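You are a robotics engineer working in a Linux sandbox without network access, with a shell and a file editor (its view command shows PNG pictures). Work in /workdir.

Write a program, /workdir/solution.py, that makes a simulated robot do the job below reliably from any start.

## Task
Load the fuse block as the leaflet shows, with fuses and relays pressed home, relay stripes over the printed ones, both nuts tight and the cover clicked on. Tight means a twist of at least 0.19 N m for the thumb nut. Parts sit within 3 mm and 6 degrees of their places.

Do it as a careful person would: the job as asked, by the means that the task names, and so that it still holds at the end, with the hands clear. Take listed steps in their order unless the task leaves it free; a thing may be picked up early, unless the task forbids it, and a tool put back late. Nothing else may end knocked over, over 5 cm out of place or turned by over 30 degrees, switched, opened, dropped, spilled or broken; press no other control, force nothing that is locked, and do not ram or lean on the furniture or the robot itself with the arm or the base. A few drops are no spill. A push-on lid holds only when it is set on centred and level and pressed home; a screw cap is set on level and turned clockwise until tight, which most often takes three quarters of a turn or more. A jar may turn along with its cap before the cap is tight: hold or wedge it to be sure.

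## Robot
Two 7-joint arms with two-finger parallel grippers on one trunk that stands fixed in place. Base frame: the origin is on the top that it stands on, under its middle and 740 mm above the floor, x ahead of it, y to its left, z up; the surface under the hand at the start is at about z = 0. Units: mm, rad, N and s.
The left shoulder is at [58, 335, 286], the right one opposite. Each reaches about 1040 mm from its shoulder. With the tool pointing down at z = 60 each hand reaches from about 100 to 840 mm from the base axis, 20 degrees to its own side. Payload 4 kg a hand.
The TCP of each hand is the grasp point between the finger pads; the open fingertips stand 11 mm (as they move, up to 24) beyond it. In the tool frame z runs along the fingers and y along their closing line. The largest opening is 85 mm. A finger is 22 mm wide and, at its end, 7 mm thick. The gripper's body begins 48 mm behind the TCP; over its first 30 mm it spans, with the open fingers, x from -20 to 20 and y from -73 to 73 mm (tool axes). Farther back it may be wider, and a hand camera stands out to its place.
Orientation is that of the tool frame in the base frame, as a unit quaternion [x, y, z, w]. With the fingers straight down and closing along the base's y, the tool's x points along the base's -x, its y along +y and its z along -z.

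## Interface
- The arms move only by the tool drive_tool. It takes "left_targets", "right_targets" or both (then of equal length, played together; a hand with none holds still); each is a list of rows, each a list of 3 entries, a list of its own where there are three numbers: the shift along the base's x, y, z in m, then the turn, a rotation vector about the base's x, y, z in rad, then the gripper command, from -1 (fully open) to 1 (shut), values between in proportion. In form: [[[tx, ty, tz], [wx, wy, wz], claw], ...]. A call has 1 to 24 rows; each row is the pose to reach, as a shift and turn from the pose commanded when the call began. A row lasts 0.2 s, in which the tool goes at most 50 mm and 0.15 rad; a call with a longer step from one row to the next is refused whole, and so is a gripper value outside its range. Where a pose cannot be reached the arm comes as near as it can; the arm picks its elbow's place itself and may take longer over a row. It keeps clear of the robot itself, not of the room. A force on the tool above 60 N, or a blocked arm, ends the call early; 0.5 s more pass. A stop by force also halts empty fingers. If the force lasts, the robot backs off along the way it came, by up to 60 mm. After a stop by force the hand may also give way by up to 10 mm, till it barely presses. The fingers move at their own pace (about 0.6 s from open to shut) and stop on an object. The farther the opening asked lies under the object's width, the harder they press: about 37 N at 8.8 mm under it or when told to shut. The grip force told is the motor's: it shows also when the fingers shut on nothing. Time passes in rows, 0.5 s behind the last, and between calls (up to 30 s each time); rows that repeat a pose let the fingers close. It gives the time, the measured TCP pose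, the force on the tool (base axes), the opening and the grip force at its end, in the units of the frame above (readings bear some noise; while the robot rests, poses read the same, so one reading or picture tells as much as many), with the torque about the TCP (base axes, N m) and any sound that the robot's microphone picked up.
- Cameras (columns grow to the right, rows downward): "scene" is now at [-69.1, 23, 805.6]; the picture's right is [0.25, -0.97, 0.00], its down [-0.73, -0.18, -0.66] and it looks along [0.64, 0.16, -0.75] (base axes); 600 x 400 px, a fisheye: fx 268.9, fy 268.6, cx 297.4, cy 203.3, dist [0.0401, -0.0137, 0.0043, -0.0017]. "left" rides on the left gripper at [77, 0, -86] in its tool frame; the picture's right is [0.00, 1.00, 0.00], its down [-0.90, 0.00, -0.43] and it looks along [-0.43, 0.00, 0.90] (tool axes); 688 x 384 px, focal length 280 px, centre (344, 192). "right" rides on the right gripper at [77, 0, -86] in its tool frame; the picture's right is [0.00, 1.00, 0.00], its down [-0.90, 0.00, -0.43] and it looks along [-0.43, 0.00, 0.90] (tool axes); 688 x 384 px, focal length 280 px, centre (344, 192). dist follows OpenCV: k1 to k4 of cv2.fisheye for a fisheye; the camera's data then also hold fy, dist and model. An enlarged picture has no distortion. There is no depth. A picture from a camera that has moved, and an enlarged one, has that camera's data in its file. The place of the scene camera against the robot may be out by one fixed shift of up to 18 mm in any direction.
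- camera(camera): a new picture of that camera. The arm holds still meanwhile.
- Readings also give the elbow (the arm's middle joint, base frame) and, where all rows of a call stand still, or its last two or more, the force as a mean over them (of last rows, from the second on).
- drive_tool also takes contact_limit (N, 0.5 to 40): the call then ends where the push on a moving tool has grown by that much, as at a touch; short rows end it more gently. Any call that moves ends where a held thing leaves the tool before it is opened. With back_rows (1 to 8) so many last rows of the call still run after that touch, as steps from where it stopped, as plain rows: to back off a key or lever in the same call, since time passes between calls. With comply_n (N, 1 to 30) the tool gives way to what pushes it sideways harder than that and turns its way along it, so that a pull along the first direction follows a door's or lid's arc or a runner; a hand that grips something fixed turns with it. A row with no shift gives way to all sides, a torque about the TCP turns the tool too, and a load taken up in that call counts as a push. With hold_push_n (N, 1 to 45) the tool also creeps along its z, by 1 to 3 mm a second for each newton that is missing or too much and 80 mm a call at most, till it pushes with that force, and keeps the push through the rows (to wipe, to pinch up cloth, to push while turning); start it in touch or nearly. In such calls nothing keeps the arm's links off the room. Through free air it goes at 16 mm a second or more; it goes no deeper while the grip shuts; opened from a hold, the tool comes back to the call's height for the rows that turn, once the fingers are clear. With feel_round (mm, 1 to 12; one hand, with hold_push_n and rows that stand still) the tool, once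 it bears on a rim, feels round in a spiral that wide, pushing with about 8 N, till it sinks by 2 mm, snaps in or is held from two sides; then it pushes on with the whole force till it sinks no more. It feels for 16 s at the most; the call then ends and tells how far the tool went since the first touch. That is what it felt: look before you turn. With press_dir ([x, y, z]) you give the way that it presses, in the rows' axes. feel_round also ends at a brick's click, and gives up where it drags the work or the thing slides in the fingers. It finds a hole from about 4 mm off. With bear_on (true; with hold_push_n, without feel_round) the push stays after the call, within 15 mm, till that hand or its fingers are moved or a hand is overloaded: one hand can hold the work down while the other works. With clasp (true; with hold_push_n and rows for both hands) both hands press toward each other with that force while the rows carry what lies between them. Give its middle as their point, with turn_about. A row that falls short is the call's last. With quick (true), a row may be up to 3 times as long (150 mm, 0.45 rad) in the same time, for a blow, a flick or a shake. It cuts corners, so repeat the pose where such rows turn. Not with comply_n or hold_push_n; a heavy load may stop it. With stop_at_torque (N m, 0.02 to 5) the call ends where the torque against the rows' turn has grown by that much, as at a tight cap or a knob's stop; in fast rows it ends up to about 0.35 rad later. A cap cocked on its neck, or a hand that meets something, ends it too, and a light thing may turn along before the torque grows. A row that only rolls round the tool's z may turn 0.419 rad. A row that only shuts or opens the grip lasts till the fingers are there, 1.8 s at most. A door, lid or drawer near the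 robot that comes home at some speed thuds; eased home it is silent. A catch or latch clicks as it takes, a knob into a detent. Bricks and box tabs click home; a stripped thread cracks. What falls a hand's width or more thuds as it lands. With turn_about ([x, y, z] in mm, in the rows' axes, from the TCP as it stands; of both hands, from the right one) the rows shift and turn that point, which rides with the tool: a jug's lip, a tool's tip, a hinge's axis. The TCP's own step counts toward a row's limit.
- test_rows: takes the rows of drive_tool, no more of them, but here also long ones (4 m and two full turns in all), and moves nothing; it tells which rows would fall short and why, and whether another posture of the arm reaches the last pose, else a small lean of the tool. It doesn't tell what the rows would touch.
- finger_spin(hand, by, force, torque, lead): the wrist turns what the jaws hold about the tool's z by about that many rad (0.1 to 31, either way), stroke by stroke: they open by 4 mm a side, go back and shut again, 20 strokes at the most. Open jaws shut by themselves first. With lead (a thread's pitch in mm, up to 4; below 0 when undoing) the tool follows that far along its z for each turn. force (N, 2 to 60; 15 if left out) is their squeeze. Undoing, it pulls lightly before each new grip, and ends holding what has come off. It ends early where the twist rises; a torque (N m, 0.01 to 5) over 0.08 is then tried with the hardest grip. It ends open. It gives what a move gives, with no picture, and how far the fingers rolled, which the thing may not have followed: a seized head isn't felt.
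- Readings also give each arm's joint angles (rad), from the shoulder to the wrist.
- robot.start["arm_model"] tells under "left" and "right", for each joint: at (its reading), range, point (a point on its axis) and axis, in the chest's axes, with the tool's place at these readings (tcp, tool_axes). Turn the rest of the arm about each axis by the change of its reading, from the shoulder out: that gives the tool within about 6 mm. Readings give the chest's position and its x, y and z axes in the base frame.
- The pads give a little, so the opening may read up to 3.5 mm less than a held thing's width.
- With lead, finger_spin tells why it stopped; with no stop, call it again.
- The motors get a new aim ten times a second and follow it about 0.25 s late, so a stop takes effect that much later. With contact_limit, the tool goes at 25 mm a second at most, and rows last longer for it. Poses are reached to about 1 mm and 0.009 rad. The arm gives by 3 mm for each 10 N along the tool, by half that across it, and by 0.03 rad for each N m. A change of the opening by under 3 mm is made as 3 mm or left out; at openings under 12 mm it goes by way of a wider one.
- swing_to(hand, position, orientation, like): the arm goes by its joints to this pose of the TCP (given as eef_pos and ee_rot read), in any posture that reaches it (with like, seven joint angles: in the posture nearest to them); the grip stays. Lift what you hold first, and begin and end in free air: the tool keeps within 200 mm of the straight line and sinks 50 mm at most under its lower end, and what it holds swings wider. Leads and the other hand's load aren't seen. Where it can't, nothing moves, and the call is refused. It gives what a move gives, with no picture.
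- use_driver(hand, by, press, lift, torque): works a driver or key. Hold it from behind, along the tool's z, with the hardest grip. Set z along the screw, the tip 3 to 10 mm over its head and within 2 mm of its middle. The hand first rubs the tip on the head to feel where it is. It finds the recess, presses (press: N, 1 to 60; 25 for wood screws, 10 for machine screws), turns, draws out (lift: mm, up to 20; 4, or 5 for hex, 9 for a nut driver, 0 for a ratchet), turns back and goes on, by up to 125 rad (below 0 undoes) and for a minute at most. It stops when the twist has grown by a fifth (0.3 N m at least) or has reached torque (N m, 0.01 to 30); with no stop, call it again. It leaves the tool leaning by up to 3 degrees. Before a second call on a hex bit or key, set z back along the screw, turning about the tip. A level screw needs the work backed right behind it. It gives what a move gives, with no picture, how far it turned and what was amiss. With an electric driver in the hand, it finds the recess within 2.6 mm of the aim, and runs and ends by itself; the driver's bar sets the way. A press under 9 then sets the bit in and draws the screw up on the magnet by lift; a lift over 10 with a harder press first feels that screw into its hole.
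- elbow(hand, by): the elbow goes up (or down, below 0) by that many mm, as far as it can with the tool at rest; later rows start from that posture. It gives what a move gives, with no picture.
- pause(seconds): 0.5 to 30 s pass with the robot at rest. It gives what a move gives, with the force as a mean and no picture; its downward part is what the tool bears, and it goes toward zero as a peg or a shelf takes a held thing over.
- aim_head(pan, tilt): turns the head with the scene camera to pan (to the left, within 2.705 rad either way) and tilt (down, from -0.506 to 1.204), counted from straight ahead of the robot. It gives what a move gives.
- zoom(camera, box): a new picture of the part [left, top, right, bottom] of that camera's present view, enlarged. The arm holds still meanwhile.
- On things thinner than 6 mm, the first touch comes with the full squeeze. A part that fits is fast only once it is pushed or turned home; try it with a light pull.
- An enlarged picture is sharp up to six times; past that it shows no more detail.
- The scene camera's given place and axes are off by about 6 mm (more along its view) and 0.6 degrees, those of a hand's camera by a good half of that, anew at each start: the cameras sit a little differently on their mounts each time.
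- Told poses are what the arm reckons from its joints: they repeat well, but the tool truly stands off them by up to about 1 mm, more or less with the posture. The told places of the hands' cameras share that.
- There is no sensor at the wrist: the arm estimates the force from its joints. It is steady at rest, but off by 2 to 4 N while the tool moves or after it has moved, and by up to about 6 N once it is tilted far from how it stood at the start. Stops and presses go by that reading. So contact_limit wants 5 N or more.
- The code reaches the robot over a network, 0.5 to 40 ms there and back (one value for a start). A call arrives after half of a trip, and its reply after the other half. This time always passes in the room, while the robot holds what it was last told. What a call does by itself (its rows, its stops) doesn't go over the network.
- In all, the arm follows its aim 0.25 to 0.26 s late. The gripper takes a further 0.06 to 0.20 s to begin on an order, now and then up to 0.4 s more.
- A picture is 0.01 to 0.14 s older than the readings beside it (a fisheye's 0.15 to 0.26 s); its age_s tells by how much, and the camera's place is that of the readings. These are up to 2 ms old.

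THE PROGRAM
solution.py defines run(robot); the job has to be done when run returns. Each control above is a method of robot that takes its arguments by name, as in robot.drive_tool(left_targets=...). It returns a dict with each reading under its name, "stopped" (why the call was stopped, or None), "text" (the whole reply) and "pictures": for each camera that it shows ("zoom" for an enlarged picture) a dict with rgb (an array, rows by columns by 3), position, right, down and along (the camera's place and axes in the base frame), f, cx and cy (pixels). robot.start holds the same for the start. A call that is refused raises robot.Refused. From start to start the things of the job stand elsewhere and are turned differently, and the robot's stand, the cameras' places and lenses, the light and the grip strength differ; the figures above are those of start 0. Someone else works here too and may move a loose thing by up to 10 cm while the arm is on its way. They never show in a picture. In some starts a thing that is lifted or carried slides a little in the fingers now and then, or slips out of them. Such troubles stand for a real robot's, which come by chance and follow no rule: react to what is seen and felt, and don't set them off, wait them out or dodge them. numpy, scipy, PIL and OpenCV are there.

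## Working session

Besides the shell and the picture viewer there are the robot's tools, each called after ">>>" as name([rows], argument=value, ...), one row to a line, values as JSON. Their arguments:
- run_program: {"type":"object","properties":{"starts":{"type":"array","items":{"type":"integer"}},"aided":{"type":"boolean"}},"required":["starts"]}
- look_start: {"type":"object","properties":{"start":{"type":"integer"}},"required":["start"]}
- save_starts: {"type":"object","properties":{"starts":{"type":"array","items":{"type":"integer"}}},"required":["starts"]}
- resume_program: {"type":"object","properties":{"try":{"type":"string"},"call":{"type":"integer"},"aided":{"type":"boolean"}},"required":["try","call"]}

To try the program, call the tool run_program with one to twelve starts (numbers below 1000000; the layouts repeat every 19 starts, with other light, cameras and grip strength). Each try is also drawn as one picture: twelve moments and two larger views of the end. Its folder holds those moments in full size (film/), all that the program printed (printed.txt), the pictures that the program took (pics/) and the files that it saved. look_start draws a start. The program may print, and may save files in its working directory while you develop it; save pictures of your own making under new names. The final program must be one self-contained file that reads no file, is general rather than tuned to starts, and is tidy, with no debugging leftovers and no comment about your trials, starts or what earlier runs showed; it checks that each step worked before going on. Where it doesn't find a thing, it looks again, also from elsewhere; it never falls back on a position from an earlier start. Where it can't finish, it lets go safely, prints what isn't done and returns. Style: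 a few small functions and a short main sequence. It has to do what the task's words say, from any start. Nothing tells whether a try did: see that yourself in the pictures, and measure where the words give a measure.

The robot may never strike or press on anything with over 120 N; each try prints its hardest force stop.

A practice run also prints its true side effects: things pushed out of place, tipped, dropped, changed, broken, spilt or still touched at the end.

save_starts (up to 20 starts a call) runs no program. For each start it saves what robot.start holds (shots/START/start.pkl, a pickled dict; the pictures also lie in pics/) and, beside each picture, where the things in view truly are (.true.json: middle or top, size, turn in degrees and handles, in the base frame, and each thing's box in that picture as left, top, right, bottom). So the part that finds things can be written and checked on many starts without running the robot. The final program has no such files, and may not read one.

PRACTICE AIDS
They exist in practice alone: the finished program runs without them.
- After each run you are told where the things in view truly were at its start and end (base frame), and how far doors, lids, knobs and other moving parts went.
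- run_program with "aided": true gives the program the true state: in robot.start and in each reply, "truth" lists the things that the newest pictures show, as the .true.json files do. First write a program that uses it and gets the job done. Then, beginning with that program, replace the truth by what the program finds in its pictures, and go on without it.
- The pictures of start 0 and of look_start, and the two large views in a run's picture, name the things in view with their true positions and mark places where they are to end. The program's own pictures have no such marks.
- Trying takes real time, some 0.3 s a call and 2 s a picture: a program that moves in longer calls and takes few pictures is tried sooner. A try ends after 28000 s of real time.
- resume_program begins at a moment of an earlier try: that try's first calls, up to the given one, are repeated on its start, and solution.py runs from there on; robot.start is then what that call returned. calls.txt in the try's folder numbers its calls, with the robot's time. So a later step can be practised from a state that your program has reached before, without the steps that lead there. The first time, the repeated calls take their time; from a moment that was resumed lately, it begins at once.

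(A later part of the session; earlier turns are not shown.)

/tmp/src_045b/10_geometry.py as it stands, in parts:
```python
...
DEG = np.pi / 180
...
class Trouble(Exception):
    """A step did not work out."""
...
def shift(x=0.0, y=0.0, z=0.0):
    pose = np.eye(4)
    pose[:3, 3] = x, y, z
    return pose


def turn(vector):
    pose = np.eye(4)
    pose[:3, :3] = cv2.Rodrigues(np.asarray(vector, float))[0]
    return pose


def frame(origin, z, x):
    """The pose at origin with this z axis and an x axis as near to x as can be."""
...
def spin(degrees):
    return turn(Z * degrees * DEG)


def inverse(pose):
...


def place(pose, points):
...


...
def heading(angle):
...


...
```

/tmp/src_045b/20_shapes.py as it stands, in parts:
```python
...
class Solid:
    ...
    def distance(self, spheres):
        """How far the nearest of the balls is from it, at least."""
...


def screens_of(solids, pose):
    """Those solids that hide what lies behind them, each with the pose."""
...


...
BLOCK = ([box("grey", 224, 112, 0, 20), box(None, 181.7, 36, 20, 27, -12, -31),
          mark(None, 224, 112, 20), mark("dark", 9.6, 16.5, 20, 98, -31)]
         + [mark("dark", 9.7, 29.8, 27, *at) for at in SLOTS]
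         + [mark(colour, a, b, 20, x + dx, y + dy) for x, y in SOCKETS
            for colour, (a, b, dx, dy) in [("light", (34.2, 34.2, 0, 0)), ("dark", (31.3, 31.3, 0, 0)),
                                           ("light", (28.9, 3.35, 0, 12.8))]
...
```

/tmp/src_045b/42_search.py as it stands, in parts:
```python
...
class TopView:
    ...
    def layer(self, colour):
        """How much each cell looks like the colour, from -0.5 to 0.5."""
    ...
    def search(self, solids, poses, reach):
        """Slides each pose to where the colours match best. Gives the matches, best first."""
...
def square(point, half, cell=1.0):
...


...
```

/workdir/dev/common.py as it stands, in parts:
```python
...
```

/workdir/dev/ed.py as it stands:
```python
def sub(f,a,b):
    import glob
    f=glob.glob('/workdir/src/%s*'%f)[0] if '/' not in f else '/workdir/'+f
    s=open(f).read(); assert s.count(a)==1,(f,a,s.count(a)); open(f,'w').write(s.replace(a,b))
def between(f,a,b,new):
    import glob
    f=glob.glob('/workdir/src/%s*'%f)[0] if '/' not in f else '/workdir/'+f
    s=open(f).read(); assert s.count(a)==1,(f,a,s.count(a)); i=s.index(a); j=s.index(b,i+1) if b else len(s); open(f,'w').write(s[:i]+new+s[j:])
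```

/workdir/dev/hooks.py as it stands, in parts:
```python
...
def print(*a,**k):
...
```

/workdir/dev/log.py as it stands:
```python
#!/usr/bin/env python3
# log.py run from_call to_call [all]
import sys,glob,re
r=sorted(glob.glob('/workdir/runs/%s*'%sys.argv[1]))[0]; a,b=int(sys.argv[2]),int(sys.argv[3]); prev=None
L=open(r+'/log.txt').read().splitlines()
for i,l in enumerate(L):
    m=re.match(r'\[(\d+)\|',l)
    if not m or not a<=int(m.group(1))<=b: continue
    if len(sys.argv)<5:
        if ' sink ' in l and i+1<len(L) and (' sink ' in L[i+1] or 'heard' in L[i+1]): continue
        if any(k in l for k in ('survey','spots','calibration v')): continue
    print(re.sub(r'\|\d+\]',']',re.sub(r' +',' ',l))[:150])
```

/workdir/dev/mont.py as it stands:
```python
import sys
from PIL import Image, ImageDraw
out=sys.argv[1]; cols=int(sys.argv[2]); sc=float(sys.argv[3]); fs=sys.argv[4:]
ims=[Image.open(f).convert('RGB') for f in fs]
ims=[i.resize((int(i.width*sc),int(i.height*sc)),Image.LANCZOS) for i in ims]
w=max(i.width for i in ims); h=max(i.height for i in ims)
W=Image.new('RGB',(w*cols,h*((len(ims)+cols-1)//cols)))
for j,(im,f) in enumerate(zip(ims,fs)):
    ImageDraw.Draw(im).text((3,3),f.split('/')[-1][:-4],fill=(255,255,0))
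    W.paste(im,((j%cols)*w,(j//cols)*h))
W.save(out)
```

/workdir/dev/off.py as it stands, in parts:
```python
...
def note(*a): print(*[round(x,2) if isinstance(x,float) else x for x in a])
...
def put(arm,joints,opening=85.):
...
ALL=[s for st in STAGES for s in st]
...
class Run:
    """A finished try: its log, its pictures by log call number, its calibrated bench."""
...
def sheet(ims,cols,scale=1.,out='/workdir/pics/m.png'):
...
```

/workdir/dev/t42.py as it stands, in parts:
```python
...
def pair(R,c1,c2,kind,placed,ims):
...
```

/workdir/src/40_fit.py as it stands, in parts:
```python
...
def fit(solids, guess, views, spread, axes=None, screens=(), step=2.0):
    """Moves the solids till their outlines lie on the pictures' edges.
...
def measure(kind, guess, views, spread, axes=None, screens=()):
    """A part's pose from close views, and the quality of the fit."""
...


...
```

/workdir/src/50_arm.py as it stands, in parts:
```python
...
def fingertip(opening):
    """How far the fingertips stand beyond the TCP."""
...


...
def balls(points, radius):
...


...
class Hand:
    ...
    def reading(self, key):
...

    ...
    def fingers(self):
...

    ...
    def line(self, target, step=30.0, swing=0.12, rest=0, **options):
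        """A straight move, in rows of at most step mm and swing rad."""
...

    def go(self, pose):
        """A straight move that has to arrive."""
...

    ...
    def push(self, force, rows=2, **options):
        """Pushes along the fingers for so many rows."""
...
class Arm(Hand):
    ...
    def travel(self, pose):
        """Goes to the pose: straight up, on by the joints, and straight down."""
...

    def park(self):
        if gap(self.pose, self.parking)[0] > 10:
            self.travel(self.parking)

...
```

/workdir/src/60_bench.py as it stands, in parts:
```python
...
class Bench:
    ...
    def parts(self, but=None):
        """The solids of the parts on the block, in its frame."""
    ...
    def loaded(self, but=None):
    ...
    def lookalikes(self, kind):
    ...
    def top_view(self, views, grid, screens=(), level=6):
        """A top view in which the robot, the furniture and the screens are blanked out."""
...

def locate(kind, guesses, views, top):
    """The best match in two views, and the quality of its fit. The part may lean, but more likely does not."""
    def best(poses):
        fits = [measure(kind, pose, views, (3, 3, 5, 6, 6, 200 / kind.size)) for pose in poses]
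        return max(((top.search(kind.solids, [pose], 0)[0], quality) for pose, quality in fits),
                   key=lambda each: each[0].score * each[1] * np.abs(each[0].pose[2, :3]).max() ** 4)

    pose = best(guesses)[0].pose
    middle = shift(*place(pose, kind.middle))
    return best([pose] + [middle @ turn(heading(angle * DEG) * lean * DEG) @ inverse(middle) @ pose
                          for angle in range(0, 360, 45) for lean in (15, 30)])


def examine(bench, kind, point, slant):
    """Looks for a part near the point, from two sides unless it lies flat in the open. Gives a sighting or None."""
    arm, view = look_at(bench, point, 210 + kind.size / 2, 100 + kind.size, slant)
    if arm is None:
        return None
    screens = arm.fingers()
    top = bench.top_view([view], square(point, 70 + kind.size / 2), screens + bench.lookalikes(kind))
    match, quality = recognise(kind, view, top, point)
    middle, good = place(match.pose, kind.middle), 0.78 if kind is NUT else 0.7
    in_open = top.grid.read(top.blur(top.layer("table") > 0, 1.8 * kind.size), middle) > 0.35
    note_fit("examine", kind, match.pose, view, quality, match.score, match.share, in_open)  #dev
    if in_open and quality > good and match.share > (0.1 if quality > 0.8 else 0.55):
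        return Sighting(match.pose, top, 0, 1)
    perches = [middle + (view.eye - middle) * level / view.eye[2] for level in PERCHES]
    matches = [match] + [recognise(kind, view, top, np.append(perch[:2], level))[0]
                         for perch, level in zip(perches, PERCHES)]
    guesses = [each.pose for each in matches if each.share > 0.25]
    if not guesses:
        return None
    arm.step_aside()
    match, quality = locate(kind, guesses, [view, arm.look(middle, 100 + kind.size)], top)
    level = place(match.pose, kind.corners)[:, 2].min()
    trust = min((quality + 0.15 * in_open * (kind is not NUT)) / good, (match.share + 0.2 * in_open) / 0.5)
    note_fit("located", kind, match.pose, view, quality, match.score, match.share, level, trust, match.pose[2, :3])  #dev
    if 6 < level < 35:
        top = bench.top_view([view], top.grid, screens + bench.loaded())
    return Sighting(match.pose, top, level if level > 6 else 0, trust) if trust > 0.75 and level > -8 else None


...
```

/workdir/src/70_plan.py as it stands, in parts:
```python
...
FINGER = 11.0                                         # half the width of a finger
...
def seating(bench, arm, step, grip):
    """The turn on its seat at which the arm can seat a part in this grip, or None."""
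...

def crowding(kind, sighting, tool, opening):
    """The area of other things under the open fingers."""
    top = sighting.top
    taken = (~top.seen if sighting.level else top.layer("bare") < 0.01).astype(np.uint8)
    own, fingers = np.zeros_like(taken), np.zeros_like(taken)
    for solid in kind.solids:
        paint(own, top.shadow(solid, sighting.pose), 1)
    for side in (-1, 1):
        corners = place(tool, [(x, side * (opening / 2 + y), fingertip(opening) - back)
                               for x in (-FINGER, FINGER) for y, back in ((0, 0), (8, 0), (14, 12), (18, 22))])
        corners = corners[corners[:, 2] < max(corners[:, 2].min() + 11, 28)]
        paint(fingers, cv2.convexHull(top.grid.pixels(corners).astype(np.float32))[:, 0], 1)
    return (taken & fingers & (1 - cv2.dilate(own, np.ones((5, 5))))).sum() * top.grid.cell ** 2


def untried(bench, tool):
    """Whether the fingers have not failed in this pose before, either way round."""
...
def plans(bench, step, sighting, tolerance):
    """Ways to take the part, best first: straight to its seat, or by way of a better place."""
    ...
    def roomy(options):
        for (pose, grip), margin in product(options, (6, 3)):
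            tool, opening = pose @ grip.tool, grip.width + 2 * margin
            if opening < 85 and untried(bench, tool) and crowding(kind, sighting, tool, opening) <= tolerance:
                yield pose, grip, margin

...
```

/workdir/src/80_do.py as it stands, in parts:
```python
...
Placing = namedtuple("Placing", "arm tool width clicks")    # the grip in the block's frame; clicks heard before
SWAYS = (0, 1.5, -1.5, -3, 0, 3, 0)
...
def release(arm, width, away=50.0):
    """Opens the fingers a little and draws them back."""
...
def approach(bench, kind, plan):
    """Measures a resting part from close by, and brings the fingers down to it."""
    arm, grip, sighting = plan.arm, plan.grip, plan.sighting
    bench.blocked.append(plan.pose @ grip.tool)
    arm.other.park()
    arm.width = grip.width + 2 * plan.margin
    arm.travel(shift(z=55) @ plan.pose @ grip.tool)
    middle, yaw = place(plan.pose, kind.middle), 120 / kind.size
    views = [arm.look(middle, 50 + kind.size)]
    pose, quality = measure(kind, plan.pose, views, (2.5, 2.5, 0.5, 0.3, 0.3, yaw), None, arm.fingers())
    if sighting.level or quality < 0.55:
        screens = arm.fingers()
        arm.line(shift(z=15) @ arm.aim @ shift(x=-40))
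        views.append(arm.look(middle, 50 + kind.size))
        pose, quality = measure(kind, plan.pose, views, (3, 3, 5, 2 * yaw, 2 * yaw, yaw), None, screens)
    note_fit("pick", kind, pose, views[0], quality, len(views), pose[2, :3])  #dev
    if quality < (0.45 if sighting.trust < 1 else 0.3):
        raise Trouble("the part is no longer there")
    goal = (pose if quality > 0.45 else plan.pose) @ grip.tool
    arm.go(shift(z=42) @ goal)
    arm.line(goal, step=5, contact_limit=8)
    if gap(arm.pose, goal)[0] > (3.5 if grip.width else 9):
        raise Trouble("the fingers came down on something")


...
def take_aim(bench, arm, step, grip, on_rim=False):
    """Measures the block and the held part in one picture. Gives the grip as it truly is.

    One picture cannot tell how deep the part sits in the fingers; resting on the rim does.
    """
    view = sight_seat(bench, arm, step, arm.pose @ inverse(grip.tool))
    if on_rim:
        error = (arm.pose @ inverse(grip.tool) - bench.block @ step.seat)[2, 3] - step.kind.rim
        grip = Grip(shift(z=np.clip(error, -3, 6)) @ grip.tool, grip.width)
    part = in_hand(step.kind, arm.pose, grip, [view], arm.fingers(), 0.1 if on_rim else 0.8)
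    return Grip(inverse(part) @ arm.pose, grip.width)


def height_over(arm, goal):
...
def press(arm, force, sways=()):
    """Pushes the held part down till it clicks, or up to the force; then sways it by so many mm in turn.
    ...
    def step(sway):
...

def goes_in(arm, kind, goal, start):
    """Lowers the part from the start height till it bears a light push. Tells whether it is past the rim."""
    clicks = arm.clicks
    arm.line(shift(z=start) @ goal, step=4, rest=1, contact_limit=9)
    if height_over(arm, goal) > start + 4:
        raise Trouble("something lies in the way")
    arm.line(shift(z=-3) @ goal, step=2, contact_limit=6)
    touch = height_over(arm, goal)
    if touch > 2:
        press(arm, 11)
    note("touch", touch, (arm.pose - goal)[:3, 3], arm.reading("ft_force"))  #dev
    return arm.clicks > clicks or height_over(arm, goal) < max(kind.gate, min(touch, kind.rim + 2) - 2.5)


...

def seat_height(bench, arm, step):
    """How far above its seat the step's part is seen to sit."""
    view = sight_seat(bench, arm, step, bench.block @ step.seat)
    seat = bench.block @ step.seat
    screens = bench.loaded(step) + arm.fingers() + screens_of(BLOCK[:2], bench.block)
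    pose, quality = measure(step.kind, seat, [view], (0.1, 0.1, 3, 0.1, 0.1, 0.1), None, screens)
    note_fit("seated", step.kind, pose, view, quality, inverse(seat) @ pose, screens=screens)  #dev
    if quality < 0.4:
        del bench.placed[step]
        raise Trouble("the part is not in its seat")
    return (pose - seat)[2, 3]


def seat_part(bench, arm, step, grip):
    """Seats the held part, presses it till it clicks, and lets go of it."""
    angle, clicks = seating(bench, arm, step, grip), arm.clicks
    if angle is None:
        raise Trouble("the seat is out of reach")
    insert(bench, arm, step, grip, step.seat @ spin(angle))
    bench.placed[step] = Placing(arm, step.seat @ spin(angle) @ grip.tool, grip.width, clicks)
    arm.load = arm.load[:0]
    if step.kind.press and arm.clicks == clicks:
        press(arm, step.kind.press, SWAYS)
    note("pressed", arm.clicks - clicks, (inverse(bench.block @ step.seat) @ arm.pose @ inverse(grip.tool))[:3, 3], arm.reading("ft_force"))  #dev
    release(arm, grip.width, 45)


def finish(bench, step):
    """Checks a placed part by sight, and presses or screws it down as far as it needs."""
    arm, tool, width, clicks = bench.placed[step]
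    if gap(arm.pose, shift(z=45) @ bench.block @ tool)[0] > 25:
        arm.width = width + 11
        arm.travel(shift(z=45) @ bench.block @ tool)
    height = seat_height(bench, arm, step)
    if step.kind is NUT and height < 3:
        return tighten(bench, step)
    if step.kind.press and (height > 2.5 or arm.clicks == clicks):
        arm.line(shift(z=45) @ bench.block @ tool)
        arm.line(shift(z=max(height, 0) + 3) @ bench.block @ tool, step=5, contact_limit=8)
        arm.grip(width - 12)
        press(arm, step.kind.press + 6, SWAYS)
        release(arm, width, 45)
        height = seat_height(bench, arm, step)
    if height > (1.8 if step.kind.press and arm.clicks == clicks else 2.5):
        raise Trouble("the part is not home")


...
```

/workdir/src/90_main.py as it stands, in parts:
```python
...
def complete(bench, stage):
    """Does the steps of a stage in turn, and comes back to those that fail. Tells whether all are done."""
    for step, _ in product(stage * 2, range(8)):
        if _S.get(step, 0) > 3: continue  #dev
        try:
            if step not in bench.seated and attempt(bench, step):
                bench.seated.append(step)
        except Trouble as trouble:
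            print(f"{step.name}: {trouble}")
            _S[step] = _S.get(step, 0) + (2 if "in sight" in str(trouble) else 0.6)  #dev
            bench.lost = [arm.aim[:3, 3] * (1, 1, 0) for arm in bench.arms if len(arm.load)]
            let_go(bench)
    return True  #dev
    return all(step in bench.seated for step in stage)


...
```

```bash
cd /workdir; R=runs/047_start52; python3 dev/mont.py pics/m.png 3 0.75 $R/d082* $R/d083* $R/d084* $R/d085* $R/d086* $R/d089* $R/d091* $R/d098* $R/d100*; python3 dev/log.py 047_start52 616 636 all | cut -c1-140;  python3 dev/log.py 047_start52 788 1100 | grep -E "PLAN|PRINT|pick|call|touch|pressed|block d|find" | head -50 | cut -c1-140
```

```text
[618] call right drive_tool stopped in row 12 (right hand): CONTACT
[621] touch 8.06 [ 0.04 -0.59 8.06] [-0.8 -0.4 2. ]
[627] step 1.5 [-0.3 0.7 -0.4] [-0.9 -1.5 27.9] [ -3.02 -1.2 -11.8 ] 0
[628] step -1.5 [-0.3 0.3 -0.4] [-1.2 1.6 24.6] [ -3.05 -3.85 -10.85] 0
[629] step -3 [-0.4 -0.2 -0.2] [-1.8 6.3 24.2] [ -3.22 -6.67 -11.55] 0
[631] step 3 [-0.4 0.5 -0.4] [-0.8 -3.8 28.4] [ -3.36 -0.35 -11.95] 0
[633] pressed 0 [ 1.39 -0.26 7.44] [-1.4 -0.6 0.9]
[636] block d085 q 0.9 [-0.3 0.3 0.3 0. 0.1 0. ]
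[636] seated d086 q 0.02 at [302.8 -62.9 33.3] up [0. 0. 1.] [-0. 0. -0.3 -0. -0. 0. ]
[636] PRINT blue fuse 9: the part is not in its seat
[788] call right drive_tool stopped in row 7 (right hand): CONTACT
[788] PRINT blue fuse 9: the fingers came down on something
[796] find 0.79
[933] PLAN blue fuse 9 left w 30.0 m 6 z [ 0.02 0.58 -0.82] landing (array([200., -80., 12.]), array([0., 0., 1.]))
[940] pick d114 q 0.7 at [302.8 -55.3 41.6] up [0. 0. 1.] 2 [ 0.34 -0.01 0.94]
[946] PRINT blue fuse 9: the arm fell short
[947] call left drive_tool heard: pop
[956] find 0.18
[974] PLAN blue fuse 9 right w 0 m 0 z [-0.5 -0.29 -0.82] landing (array([ 131., -209., 5.]), array([1., 0., 0.]))
[982] pick d117 q 0.87 at [ 98.4 -249.7 4.3] up [1. 0. 0.] 1 [ 1. 0. -0.]
[993] find 0.76
[997] PLAN blue fuse 9 left w 30.0 m 6 z [ 0. -0. -1.] landing None
[1001] pick d120 q 0.94 at [ 125.3 -201.1 4.8] up [1. 0. 0.] 1 [ 1. 0. -0.]
[1025] block d122 q 0.6 [ 0.2 0.9 8.6 0.8 -0.9 -0.4]
[1028] call right drive_tool stopped in row 13 (right hand): CONTACT
[1031] touch 4.4 [-0. -0.33 4.3 ] [-2. -1.2 3.1]
[1042] pressed 0 [-0.56 -2.02 -5.71] [-1. -0.7 3.5]
[1045] block d124 q 0.58 [-0.8 1.4 -0.6 0.8 -1.5 0.5]
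[1056] call right drive_tool heard: snap
[1060] block d126 q 0.56 [-0.5 2.3 -1. 1.1 -1.1 1.1]
[1060] PRINT blue fuse 9: the part is not home
[1067] find 0.75
[1071] block d129 q 0.57 [-0.1 1.4 8.2 1.8 -0.8 -0.5]
[1090] block d131 q 0.54 [ 0. 0.9 0.8 1. -1. 0.9]
[1090] PRINT blue fuse 9: the part is not in its seat
[1097] find 0.73
```

View /workdir/pics/m.png

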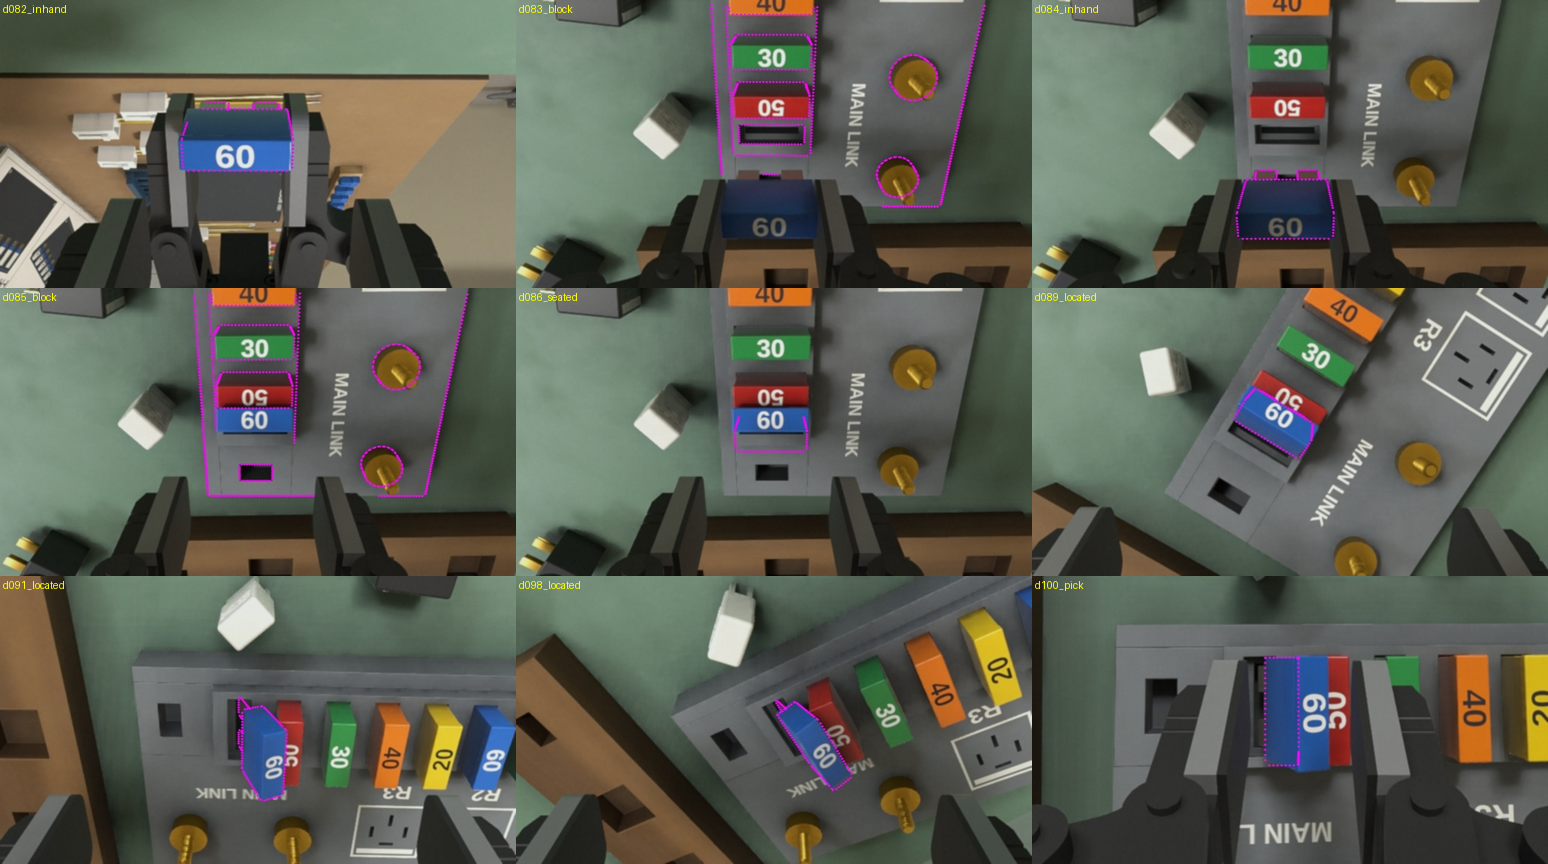

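```bash
cd /workdir; python3 - <<'E'
import re,glob,numpy as np
rows={}
for f in sorted(glob.glob('runs/04[1-7]*/log.txt')):
    name=None;touch=None
    for l in open(f):
        m=re.search(r'PLAN (\w+ ?\w*)',l)
        if m: name='fuse' if ' fuse' in m.group(1) else m.group(1).split()[0]
        m=re.search(r'\] touch (\S+) \[([^\]]*)\]',l)
        if m: touch=float(m.group(2).split()[2])
        m=re.search(r'\] felt \[([^\]]*)\]',l)
        if m: touch=float(m.group(1).split()[2])
        m=re.search(r'\] pressed (\d) \[([^\]]*)\]',l)
        if m and name in('fuse','relay','cover') and 'puller' not in name: rows.setdefault((name,int(m.group(1))>0),[]).append((touch,float(m.group(2).split()[2]),f.split('/')[1],l.split('|')[0]))
for k,v in rows.items():
    a=np.array([x[:2] for x in v]); print(k,len(v),'before',np.percentile(a[:,0],[0,5,50,95,99,100]).round(1),'after',np.percentile(a[:,1],[0,5,50,95,100]).round(1))
    if not k[1]: print('   ',[(x[0],x[1],x[2][:3]+x[2][9:],x[3]) for x in v if x[1]>1.5])
E
ls runs/047_start59/film | tail -3; python3 - <<'E'
import glob,os
L=[]
for s in (59,49,55,54):
    l=[x for x in open('/workdir/runs/047_start%d/log.txt'%s)]
    i=[k for k,x in enumerate(l) if 'cover: DROPPED' in x][0]
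    ds=[x.split()[2] for x in l[i:] if ' examine ' in x][:2]; sv=[x.split()[2] for x in l[i:] if ' survey ' in x][0]
    print(s,sv,ds,[x[:110].strip() for x in l[i:] if ' examine ' in x or ' located ' in x][:4])
    L+=[glob.glob('/workdir/runs/047_start%d/%s*'%(s,d))[0] for d in ds]
os.system('cd /workdir; python3 dev/mont.py pics/m.png 4 0.56 '+' '.join(L))
E
```

```text
('fuse', True) 266 before [0.7 2.5 4.2 6.6 7.4 7.9] after [-4.1 -2.7 -0.2  2.5  5.9]
('relay', True) 90 before [0.2 1.5 3.7 5.1 7.  7. ] after [-5.2 -3.2 -0.9  1.2  3.5]
('fuse', False) 32 before [-1.8 -1.5 -0.2  6.  10.5 11.7] after [-5.7 -3.2 -0.6  8.6 33.2]
    [(11.66, 33.2, '04146', '[1875'), (1.66, 5.31, '04147', '[2934'), (1.94, 2.06, '04749', '[1229'), (8.06, 7.44, '04752', '[633'), (3.7, 9.97, '04754', '[321')]
('cover', True) 24 before [1.1 1.1 1.7 2.4 3.1 3.2] after [-0.6 -0.3  0.6  1.2  1.4]
09_1864s.png
10_2543s.png
11_2763s.png
59 d191 ['d192', 'd193'] ['[1430|2404] examine d192 q 0.01 at [164.7 203.5  15. ] up [0. 0. 1.] -2687.87 -0.51896334 True', '[1441|2428] examine d193 q 0.06 at [346.7 162.3  15. ] up [0. 0. 1.] -3427.7 -0.6621391 True', '[1455|2458] examine d194 q 0.25 at [547.5 -94.4  15.1] up [0. 0. 1.] 80.32 0.010550239 True', '[1563|2638] examine d196 q 0.0 at [ 65.  116.5  15. ] up [0. 0. 1.] -3371.79 -0.63962716 True']
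49 d173 ['d174', 'd175'] ['[1285|2193] examine d174 q 0.03 at [253. -81.  15.] up [0. 0. 1.] -2750.17 -0.5465262 True', '[1311|2245] examine d175 q 0.11 at [348.9 -66.4  15. ] up [0. 0. 1.] -3051.08 -0.55485266 True', '[1326|2272] examine d176 q 0.18 at [349.2  13.2  15. ] up [0. 0. 1.] -3103.3 -0.58687925 True', '[1349|2311] examine d177 q 0.05 at [345.5  99.6  15. ] up [0. 0. 1.] -3448.93 -0.66325665 True']
55 d187 ['d188', 'd190'] ['[1396|2352] examine d188 q 0.26 at [489.8  61.6  15. ] up [0. 0. 1.] 2520.41 0.46291977 True', '[1398|2359] located d189 q 0.29 at [486.4  59.9  19.8] up [0. 0. 1.] 2373.72 0.41366187 -3.02 0.63 [-0.08  0.0', '[1401|2363] examine d190 q 0.27 at [489.6  59.   15. ] up [0. 0. 1.] 2519.77 0.46806255 False', '[1403|2370] located d191 q 0.34 at [489.7  59.6  20.5] up [0. 0. 1.] 2607.16 0.4726035 -7.47 0.49 [-0.08  0.29']
54 d367 ['d368', 'd369'] ['[2200|3681] examine d368 q 0.01 at [179.2 234.8  15. ] up [0. 0. 1.] -2446.49 -0.4747706 True', '[2208|3700] examine d369 q 0.01 at [ -45.1 -613.7   15. ] up [0. 0. 1.] -26.19 -0.0045414297 False', '[2258|3798] examine d370 q 0.0 at [  72. -126.   15.] up [0. 0. 1.] -3184.13 -0.61754686 True', '[2333|3922] examine d372 q 0.01 at [177.8 234.5  15. ] up [0. 0. 1.] -2457.03 -0.47439387 True']
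```

View /workdir/pics/m.png

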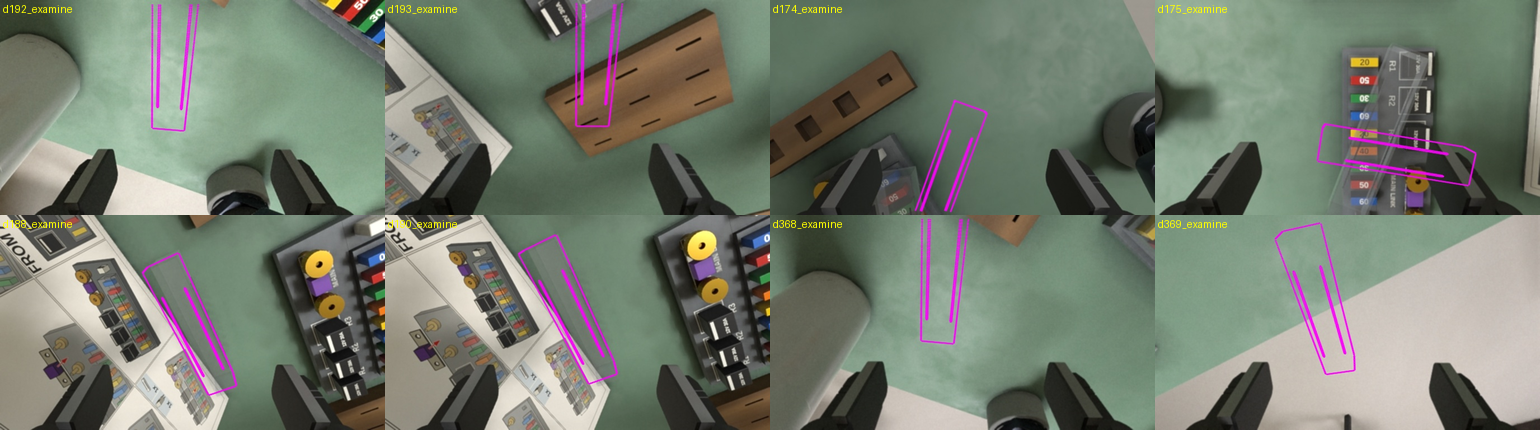

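```bash
cd /workdir; python3 dev/log.py 047_start54 295 350 all | cut -c1-140 | grep -v spots; python3 dev/log.py 041_start47 2920 2940 | cut -c1-140
```

```text
[302] block d037 q 0.9 [ 0.1 -0.6 0.2 0.6 0.2 0.1]
[302] in hand d038 q 0.72 at [315.1 34.3 74.3] up [0. 0. 1.] [ 5.2 -0.5 -7.2 -0.1 1.7 -0.1]
[305] call right drive_tool stopped in row 14 (right hand): CONTACT
[308] touch 4.2 [ 0.21 -0.29 3.7 ] [ 0.8 -0.9 1.9]
[315] step 1.5 [-0.4 -0.3 -1.2] [-1.4 -4.3 27.3] [ -1.57 -3.04 -13.9 ] 0
[316] step -1.5 [-0.5 -0.7 -1.2] [-0.6 -0.5 24. ] [ -1.65 -5.53 -13.25] 0
[317] step -3 [-0.2 -1. -1.2] [-1. 2.2 24.7] [ -1.46 -7.98 -14.25] 0
[319] step 3 [-0.5 -0.3 -1.4] [-1.6 -5.7 29.7] [ -1.65 -2.58 -15.15] 0
[321] pressed 0 [-5.17 0.35 9.97] [ 1.6 -1. 1.8]
[324] block d039 q 0.95 [ 0. -0.3 -0.6 0.4 0.1 -0.1]
[324] seated d040 q 0.75 at [314.3 39.2 37.1] up [0. 0. 1.] [ 0. -0. 4.6 0. 0. 0. ]
[330] call right drive_tool heard: snap
[334] block d041 q 0.92 [ 0.4 -0.1 1.2 0. 0. 0. ]
[334] seated d042 q 0.56 at [314.2 38.8 35.5] up [0. 0. 1.] [ 0. -0. 1.7 0. 0. -0. ]
[340] find 0.79
[340] survey d043 [345. 6. 0. -0. -0. -92.7] cpu 27.27
[344] examine d044 q 0.98 at [195.1 143.1 4.6] up [1. 0. 0.] 439.16 0.78449327 True
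[344] PLAN yellow fuse 5 right w 30.0 m 6 z [ 0. 0. -1.] landing None
[347] pick d045 q 0.76 at [194.8 143.6 4.7] up [1. 0. 0.] 1 [ 1. 0. -0.]
[2921] examine d406 q 0.85 at [ 260.8 -109.7 25.5] up [0. 0. 1.] 124.83 0.5713021 0
[2921] PLAN fuse puller right w 18.0 m 6 z [-0. 0. -1.] landing None
[2924] pick d407 q 0.7 at [ 259.9 -110. 25.5] up [0. 0. 1.] 1 [ 0. -0. 1.]
[2931] block d408 q 0.82 [1.4 5. 0.3 0.1 0.1 0.1]
[2931] in hand d409 q 0.67 at [ 418.7 -125.4 83.8] up [0. 0. 1.] [-17.1 0.6 1.5 0. 16.6 -0. ]
[2934] call right drive_tool stopped in row 15 (right hand): CONTACT
[2934] touch 1.66 [0.67 2.92 1.66] [ 0.8 0.2 -0.4]
[2934] pressed 0 [20.3 -1.19 5.31] [ 0.8 0.2 -0.4]
[2937] block d410 q 0.87 [-0.7 -0.4 0.4 0.4 0.3 -0.1]
[2937] seated d411 q 0.0 at [ 415.5 -114.5 32.1] up [0. 0. 1.] [ 0. -0. 0. 0. 0. 0.]
[2937] PRINT fuse puller: the part is not in its seat
```

```bash
cd /workdir; PYTHONPATH=dev python3 - <<'E'
from ed import *
between('80','def goes_in(','def seat_height(','''def goes_home(arm, kind, goal, touch, clicks):
    """Presses a part that seems past the rim. It is in if it has clicked, is low, or sank since it touched."""
    gate, sunk = kind.gate, min(touch, kind.rim + 2) - 2.5
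    if kind.press and arm.clicks == clicks and height_over(arm, goal) < max(gate, sunk):
        press(arm, kind.press, SWAYS)
        gate = min(gate, 5.5)
        note("pressed", arm.clicks - clicks, (arm.pose - goal)[:3, 3], arm.reading("ft_force"))  #dev
    return arm.clicks > clicks or height_over(arm, goal) < max(gate, sunk)


def goes_in(arm, kind, goal, start):
    """Lowers the part from the start height and pushes it. Tells whether it is in."""
    clicks = arm.clicks
    arm.line(shift(z=start) @ goal, step=4, rest=1, contact_limit=9)
    if height_over(arm, goal) > start + 4:
        raise Trouble("something lies in the way")
    arm.line(shift(z=-3) @ goal, step=2, contact_limit=6)
    touch = height_over(arm, goal)
    if touch > 2:
        press(arm, 11)
    note("touch", touch, (arm.pose - goal)[:3, 3], arm.reading("ft_force"))  #dev
    return goes_home(arm, kind, goal, touch, clicks)


def insert(bench, arm, step, grip, seat):
    """Brings the held part over its seat and puts it in, feeling round if it must."""
    kind, clicks = step.kind, arm.clicks
    hover = 58 - seat[2, 3] - kind.corners[:, 2].min()
    arm.travel(shift(z=hover) @ bench.block @ seat @ grip.tool)
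    for _ in range(4):
        grip = take_aim(bench, arm, step, grip)
        goal = bench.block @ seat @ grip.tool
        arm.go(shift(z=hover) @ goal)
        if goes_in(arm, kind, goal, min(kind.rim + 14, hover)):
            return
        grip = take_aim(bench, arm, step, grip, on_rim=True)
        goal = bench.block @ seat @ grip.tool
        arm.line(shift(z=5) @ arm.aim, step=3)
        if goes_in(arm, kind, goal, height_over(arm, goal)):
            return
        arm.push(11, feel_round=3)
        note("felt", (arm.pose - goal)[:3, 3], arm.reading("ft_force"))  #dev
        if goes_home(arm, kind, goal, 0, clicks):
            return
        arm.line(shift(z=hover - height_over(arm, goal)) @ arm.aim, step=8)
    raise Trouble("the part does not go in")


''')
between('80','def seat_part(','def finish(','''def seat_part(bench, arm, step, grip):
    """Seats the held part and lets go of it. From here on it counts as placed, till a look says otherwise."""
    angle = seating(bench, arm, step, grip)
    if angle is None:
        raise Trouble("the seat is out of reach")
    bench.placed[step] = Placing(arm, step.seat @ spin(angle) @ grip.tool, grip.width, arm.clicks)
    insert(bench, arm, step, grip, step.seat @ spin(angle))
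    release(arm, grip.width, 45)


''')
sub('80','np.clip(error, -3, 6)','np.clip(error, -4.5, 6)')
sub('90','bench.lost = [arm.aim','bench.lost += [arm.aim')
sub('60','''    def park(self):
        for arm in self.arms:
            with''','''    def depth(self, points, solids):
        """How deep the points reach into solids that are given in the block's frame."""
        spheres = balls(place(inverse(self.block), points), 0)
        return max((-solid.distance(spheres) for solid in solids), default=-np.inf)

    def park(self):
        for arm in self.arms:
            with''')
between('60','def locate(','def examine(','''def locate(bench, kind, guesses, views, top):
    """The best match in two views, and the quality of its fit. The part may lean, but not be sunk in the block."""
    core, screens = (kind.solids[0].corners + kind.middle) / 2, screens_of(BLOCK[:2], bench.block)

    def best(poses):
        fits = [measure(kind, pose, views, (3, 3, 5, 6, 6, 200 / kind.size), None, screens) for pose in poses]
        return max(((top.search(kind.solids, [pose], 0)[0],
                     quality * (bench.depth(place(pose, core), BLOCK[:2] + bench.parts()) < 0))
                    for pose, quality in fits),
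                   key=lambda each: each[0].score * each[1] * np.abs(each[0].pose[2, :3]).max() ** 4)

    pose = best(guesses)[0].pose
    middle = shift(*place(pose, kind.middle))
    return best([pose] + [middle @ turn(heading(angle * DEG) * lean * DEG) @ inverse(middle) @ pose
                          for angle in range(0, 360, 45) for lean in (15, 30)])


''')
sub('60','locate(kind, guesses, [view','locate(bench, kind, guesses, [view')
sub('60','''    if 6 < level < 35:
        top = bench.top_view([view], top.grid, screens + bench.loaded())
''','')
sub('60','''    screens = arm.fingers()
    top = bench.top_view([view], square(point, 70 + kind.size / 2), screens + bench.lookalikes(kind))''','''    top = bench.top_view([view], square(point, 70 + kind.size / 2), arm.fingers() + bench.lookalikes(kind))''')
sub('70','''def crowding(kind, sighting, tool, opening):
    """The area of other things under the open fingers."""
    top = sighting.top
    taken = (~top.seen if sighting.level else top.layer("bare") < 0.01).astype(np.uint8)
''','''def catches(bench, tool, width, opening):
    """Whether the fingers would meet a part on the block, while open or as they shut."""
    points = [(x, side * y, fingertip(width) - back) for x in np.linspace(-FINGER, FINGER, 5) for side in (-1, 1)
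              for y in (width / 2 - 3, opening / 2, opening / 2 + 7) for back in (0, 4, 10, 18)]
    return bench.depth(place(tool, points), bench.parts()) > 1.2


def crowding(kind, sighting, tool, opening):
    """The area of other things under the open fingers."""
    top = sighting.top
    taken = (top.layer("bare") < 0.01).astype(np.uint8)
''')
sub('70','''            if opening < 85 and untried(bench, tool) and crowding(kind, sighting, tool, opening) <= tolerance:
''','''            if opening < 85 and untried(bench, tool) and not catches(bench, tool, grip.width, opening) and (
                    sighting.level or crowding(kind, sighting, tool, opening) <= tolerance):
''')
E
cat > dev/t43.py <<'E'
from t42 import *
off.note=lambda *a:None
R=Run('047_start52'); ims=[]; st=ALL[8]
for c1,c2 in ((647,649),(652,654),(699,701),(704,706),(742,744)):
    s=pair(R,c1,c2,st.kind,8,ims); b=R.b
    for a in b.arms: put(a,a.parked)
    if s:
        for p in islice(plans(b,st,s,15),3): print('     ',p.arm.name,p.grip.width,p.margin,(p.pose@p.grip.tool)[:3,2].round(2),place(p.pose@p.grip.tool,(0,0,fingertip(p.grip.width))).round(),p.landing is not None)
sheet(ims,4,0.56)
E
cd dev; python3 t43.py
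```

```text
examine q 0.3 [303.5 -58.1  23.1] [0. 0. 1.] 142.3538818359375 0.52239954 False
located q 0.65 [304.1 -54.   37.9] [0. 0. 1.] 167.3054962158203 0.45303413 15.40727143358521 0.9060682654380798 [0.3  0.03 0.95]
  -> 647 649 right right baseline 71.0 (np.float64(15.4), np.float64(0.91)) 1.2 s
examine q 0.36 [316.3 -56.3  15. ] [0. 1. 0.] 177.2181854248047 0.47479755 False
located q 0.73 [301.3 -53.9  42.7] [0. 0. 1.] 276.1001892089844 0.4453947 21.032277676404433 0.8907893896102905 [ 0.4  -0.03  0.91]
  -> 652 654 right right baseline 71.0 (np.float64(21.0), np.float64(0.89)) 1.7 s
examine q 0.69 [303.7 -58.9  23.1] [0. 0. 1.] 147.3243865966797 0.44495434 False
located q 0.72 [303.6 -55.8  41.8] [0. 0. 1.] 165.83604431152344 0.45534334 20.335889537182936 0.9106866717338562 [0.39 0.   0.92]
  -> 699 701 right right baseline 70.0 (np.float64(20.3), np.float64(0.91)) 1.3 s
      right 30.0 6 [-0.02 -0.61 -0.79] [304. -60.  44.] True
      right 30.0 3 [-0.02 -0.61 -0.79] [304. -60.  44.] True
      right 30.0 6 [-0.02 -0.61 -0.79] [304. -60.  44.] True
examine q 0.39 [302.4 -59.   23.1] [0. 0. 1.] 133.47735595703125 0.43806154 False
located q 0.75 [304.4 -55.7  41.8] [0. 0. 1.] 164.87916564941406 0.41783872 20.519595006401026 0.835677444934845 [0.4  0.   0.92]
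  -> 704 706 right right baseline 72.0 (np.float64(20.5), np.float64(0.84)) 1.4 s
      right 30.0 6 [-0.02 -0.63 -0.78] [304. -59.  44.] True
      right 30.0 3 [-0.02 -0.63 -0.78] [304. -59.  44.] True
      right 30.0 6 [-0.02 -0.63 -0.78] [304. -59.  44.] True
examine q 0.41 [315.5 -58.2  23. ] [0. 0. 1.] 119.18480682373047 0.2504935 False
located q 0.0 [315.7 -57.1  25.1] [0. 0. 1.] 140.92599487304688 0.29838237 1.3028122539539027 0.0 [ 0.06 -0.06  1.  ]
  -> 742 744 right right baseline 72.0 None 1.7 s
```

```bash
cd /workdir && wc -l src/* && cat dev/mk.sh && ls runs | tail -20
```

```text
  101 src/10_geometry.py
   80 src/20_shapes.py
   47 src/25_job.py
  101 src/30_camera.py
  103 src/40_fit.py
  113 src/42_search.py
  329 src/50_arm.py
  295 src/60_bench.py
  229 src/70_plan.py
  319 src/80_do.py
   69 src/90_main.py
 1786 total
#!/bin/bash
# mk.sh final | mk.sh - | mk.sh extra1.py,extra2.py
cd /workdir; python3 - "$@" <<'P'
import sys; sys.path.insert(0,'dev')
from common import source
a=sys.argv[1]
if a=='final': s=source()
else: s=source(dev=True)+open('dev/hooks.py').read()+''.join(open('dev/'+f).read() for f in a.split(',') if f!='-')
open('solution.py','w').write(s.rstrip()+'\n'); compile(s,'solution.py','exec'); print(len(s.splitlines()),'lines')
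P
045_start43
045_start48
045_start49
045_start52
045_start54
045_start55
045_start56
045_start57
045_start59
045_start65
045_start66
045_start69
046_start54
046_start59
047_start48
047_start49
047_start52
047_start54
047_start55
047_start59
```

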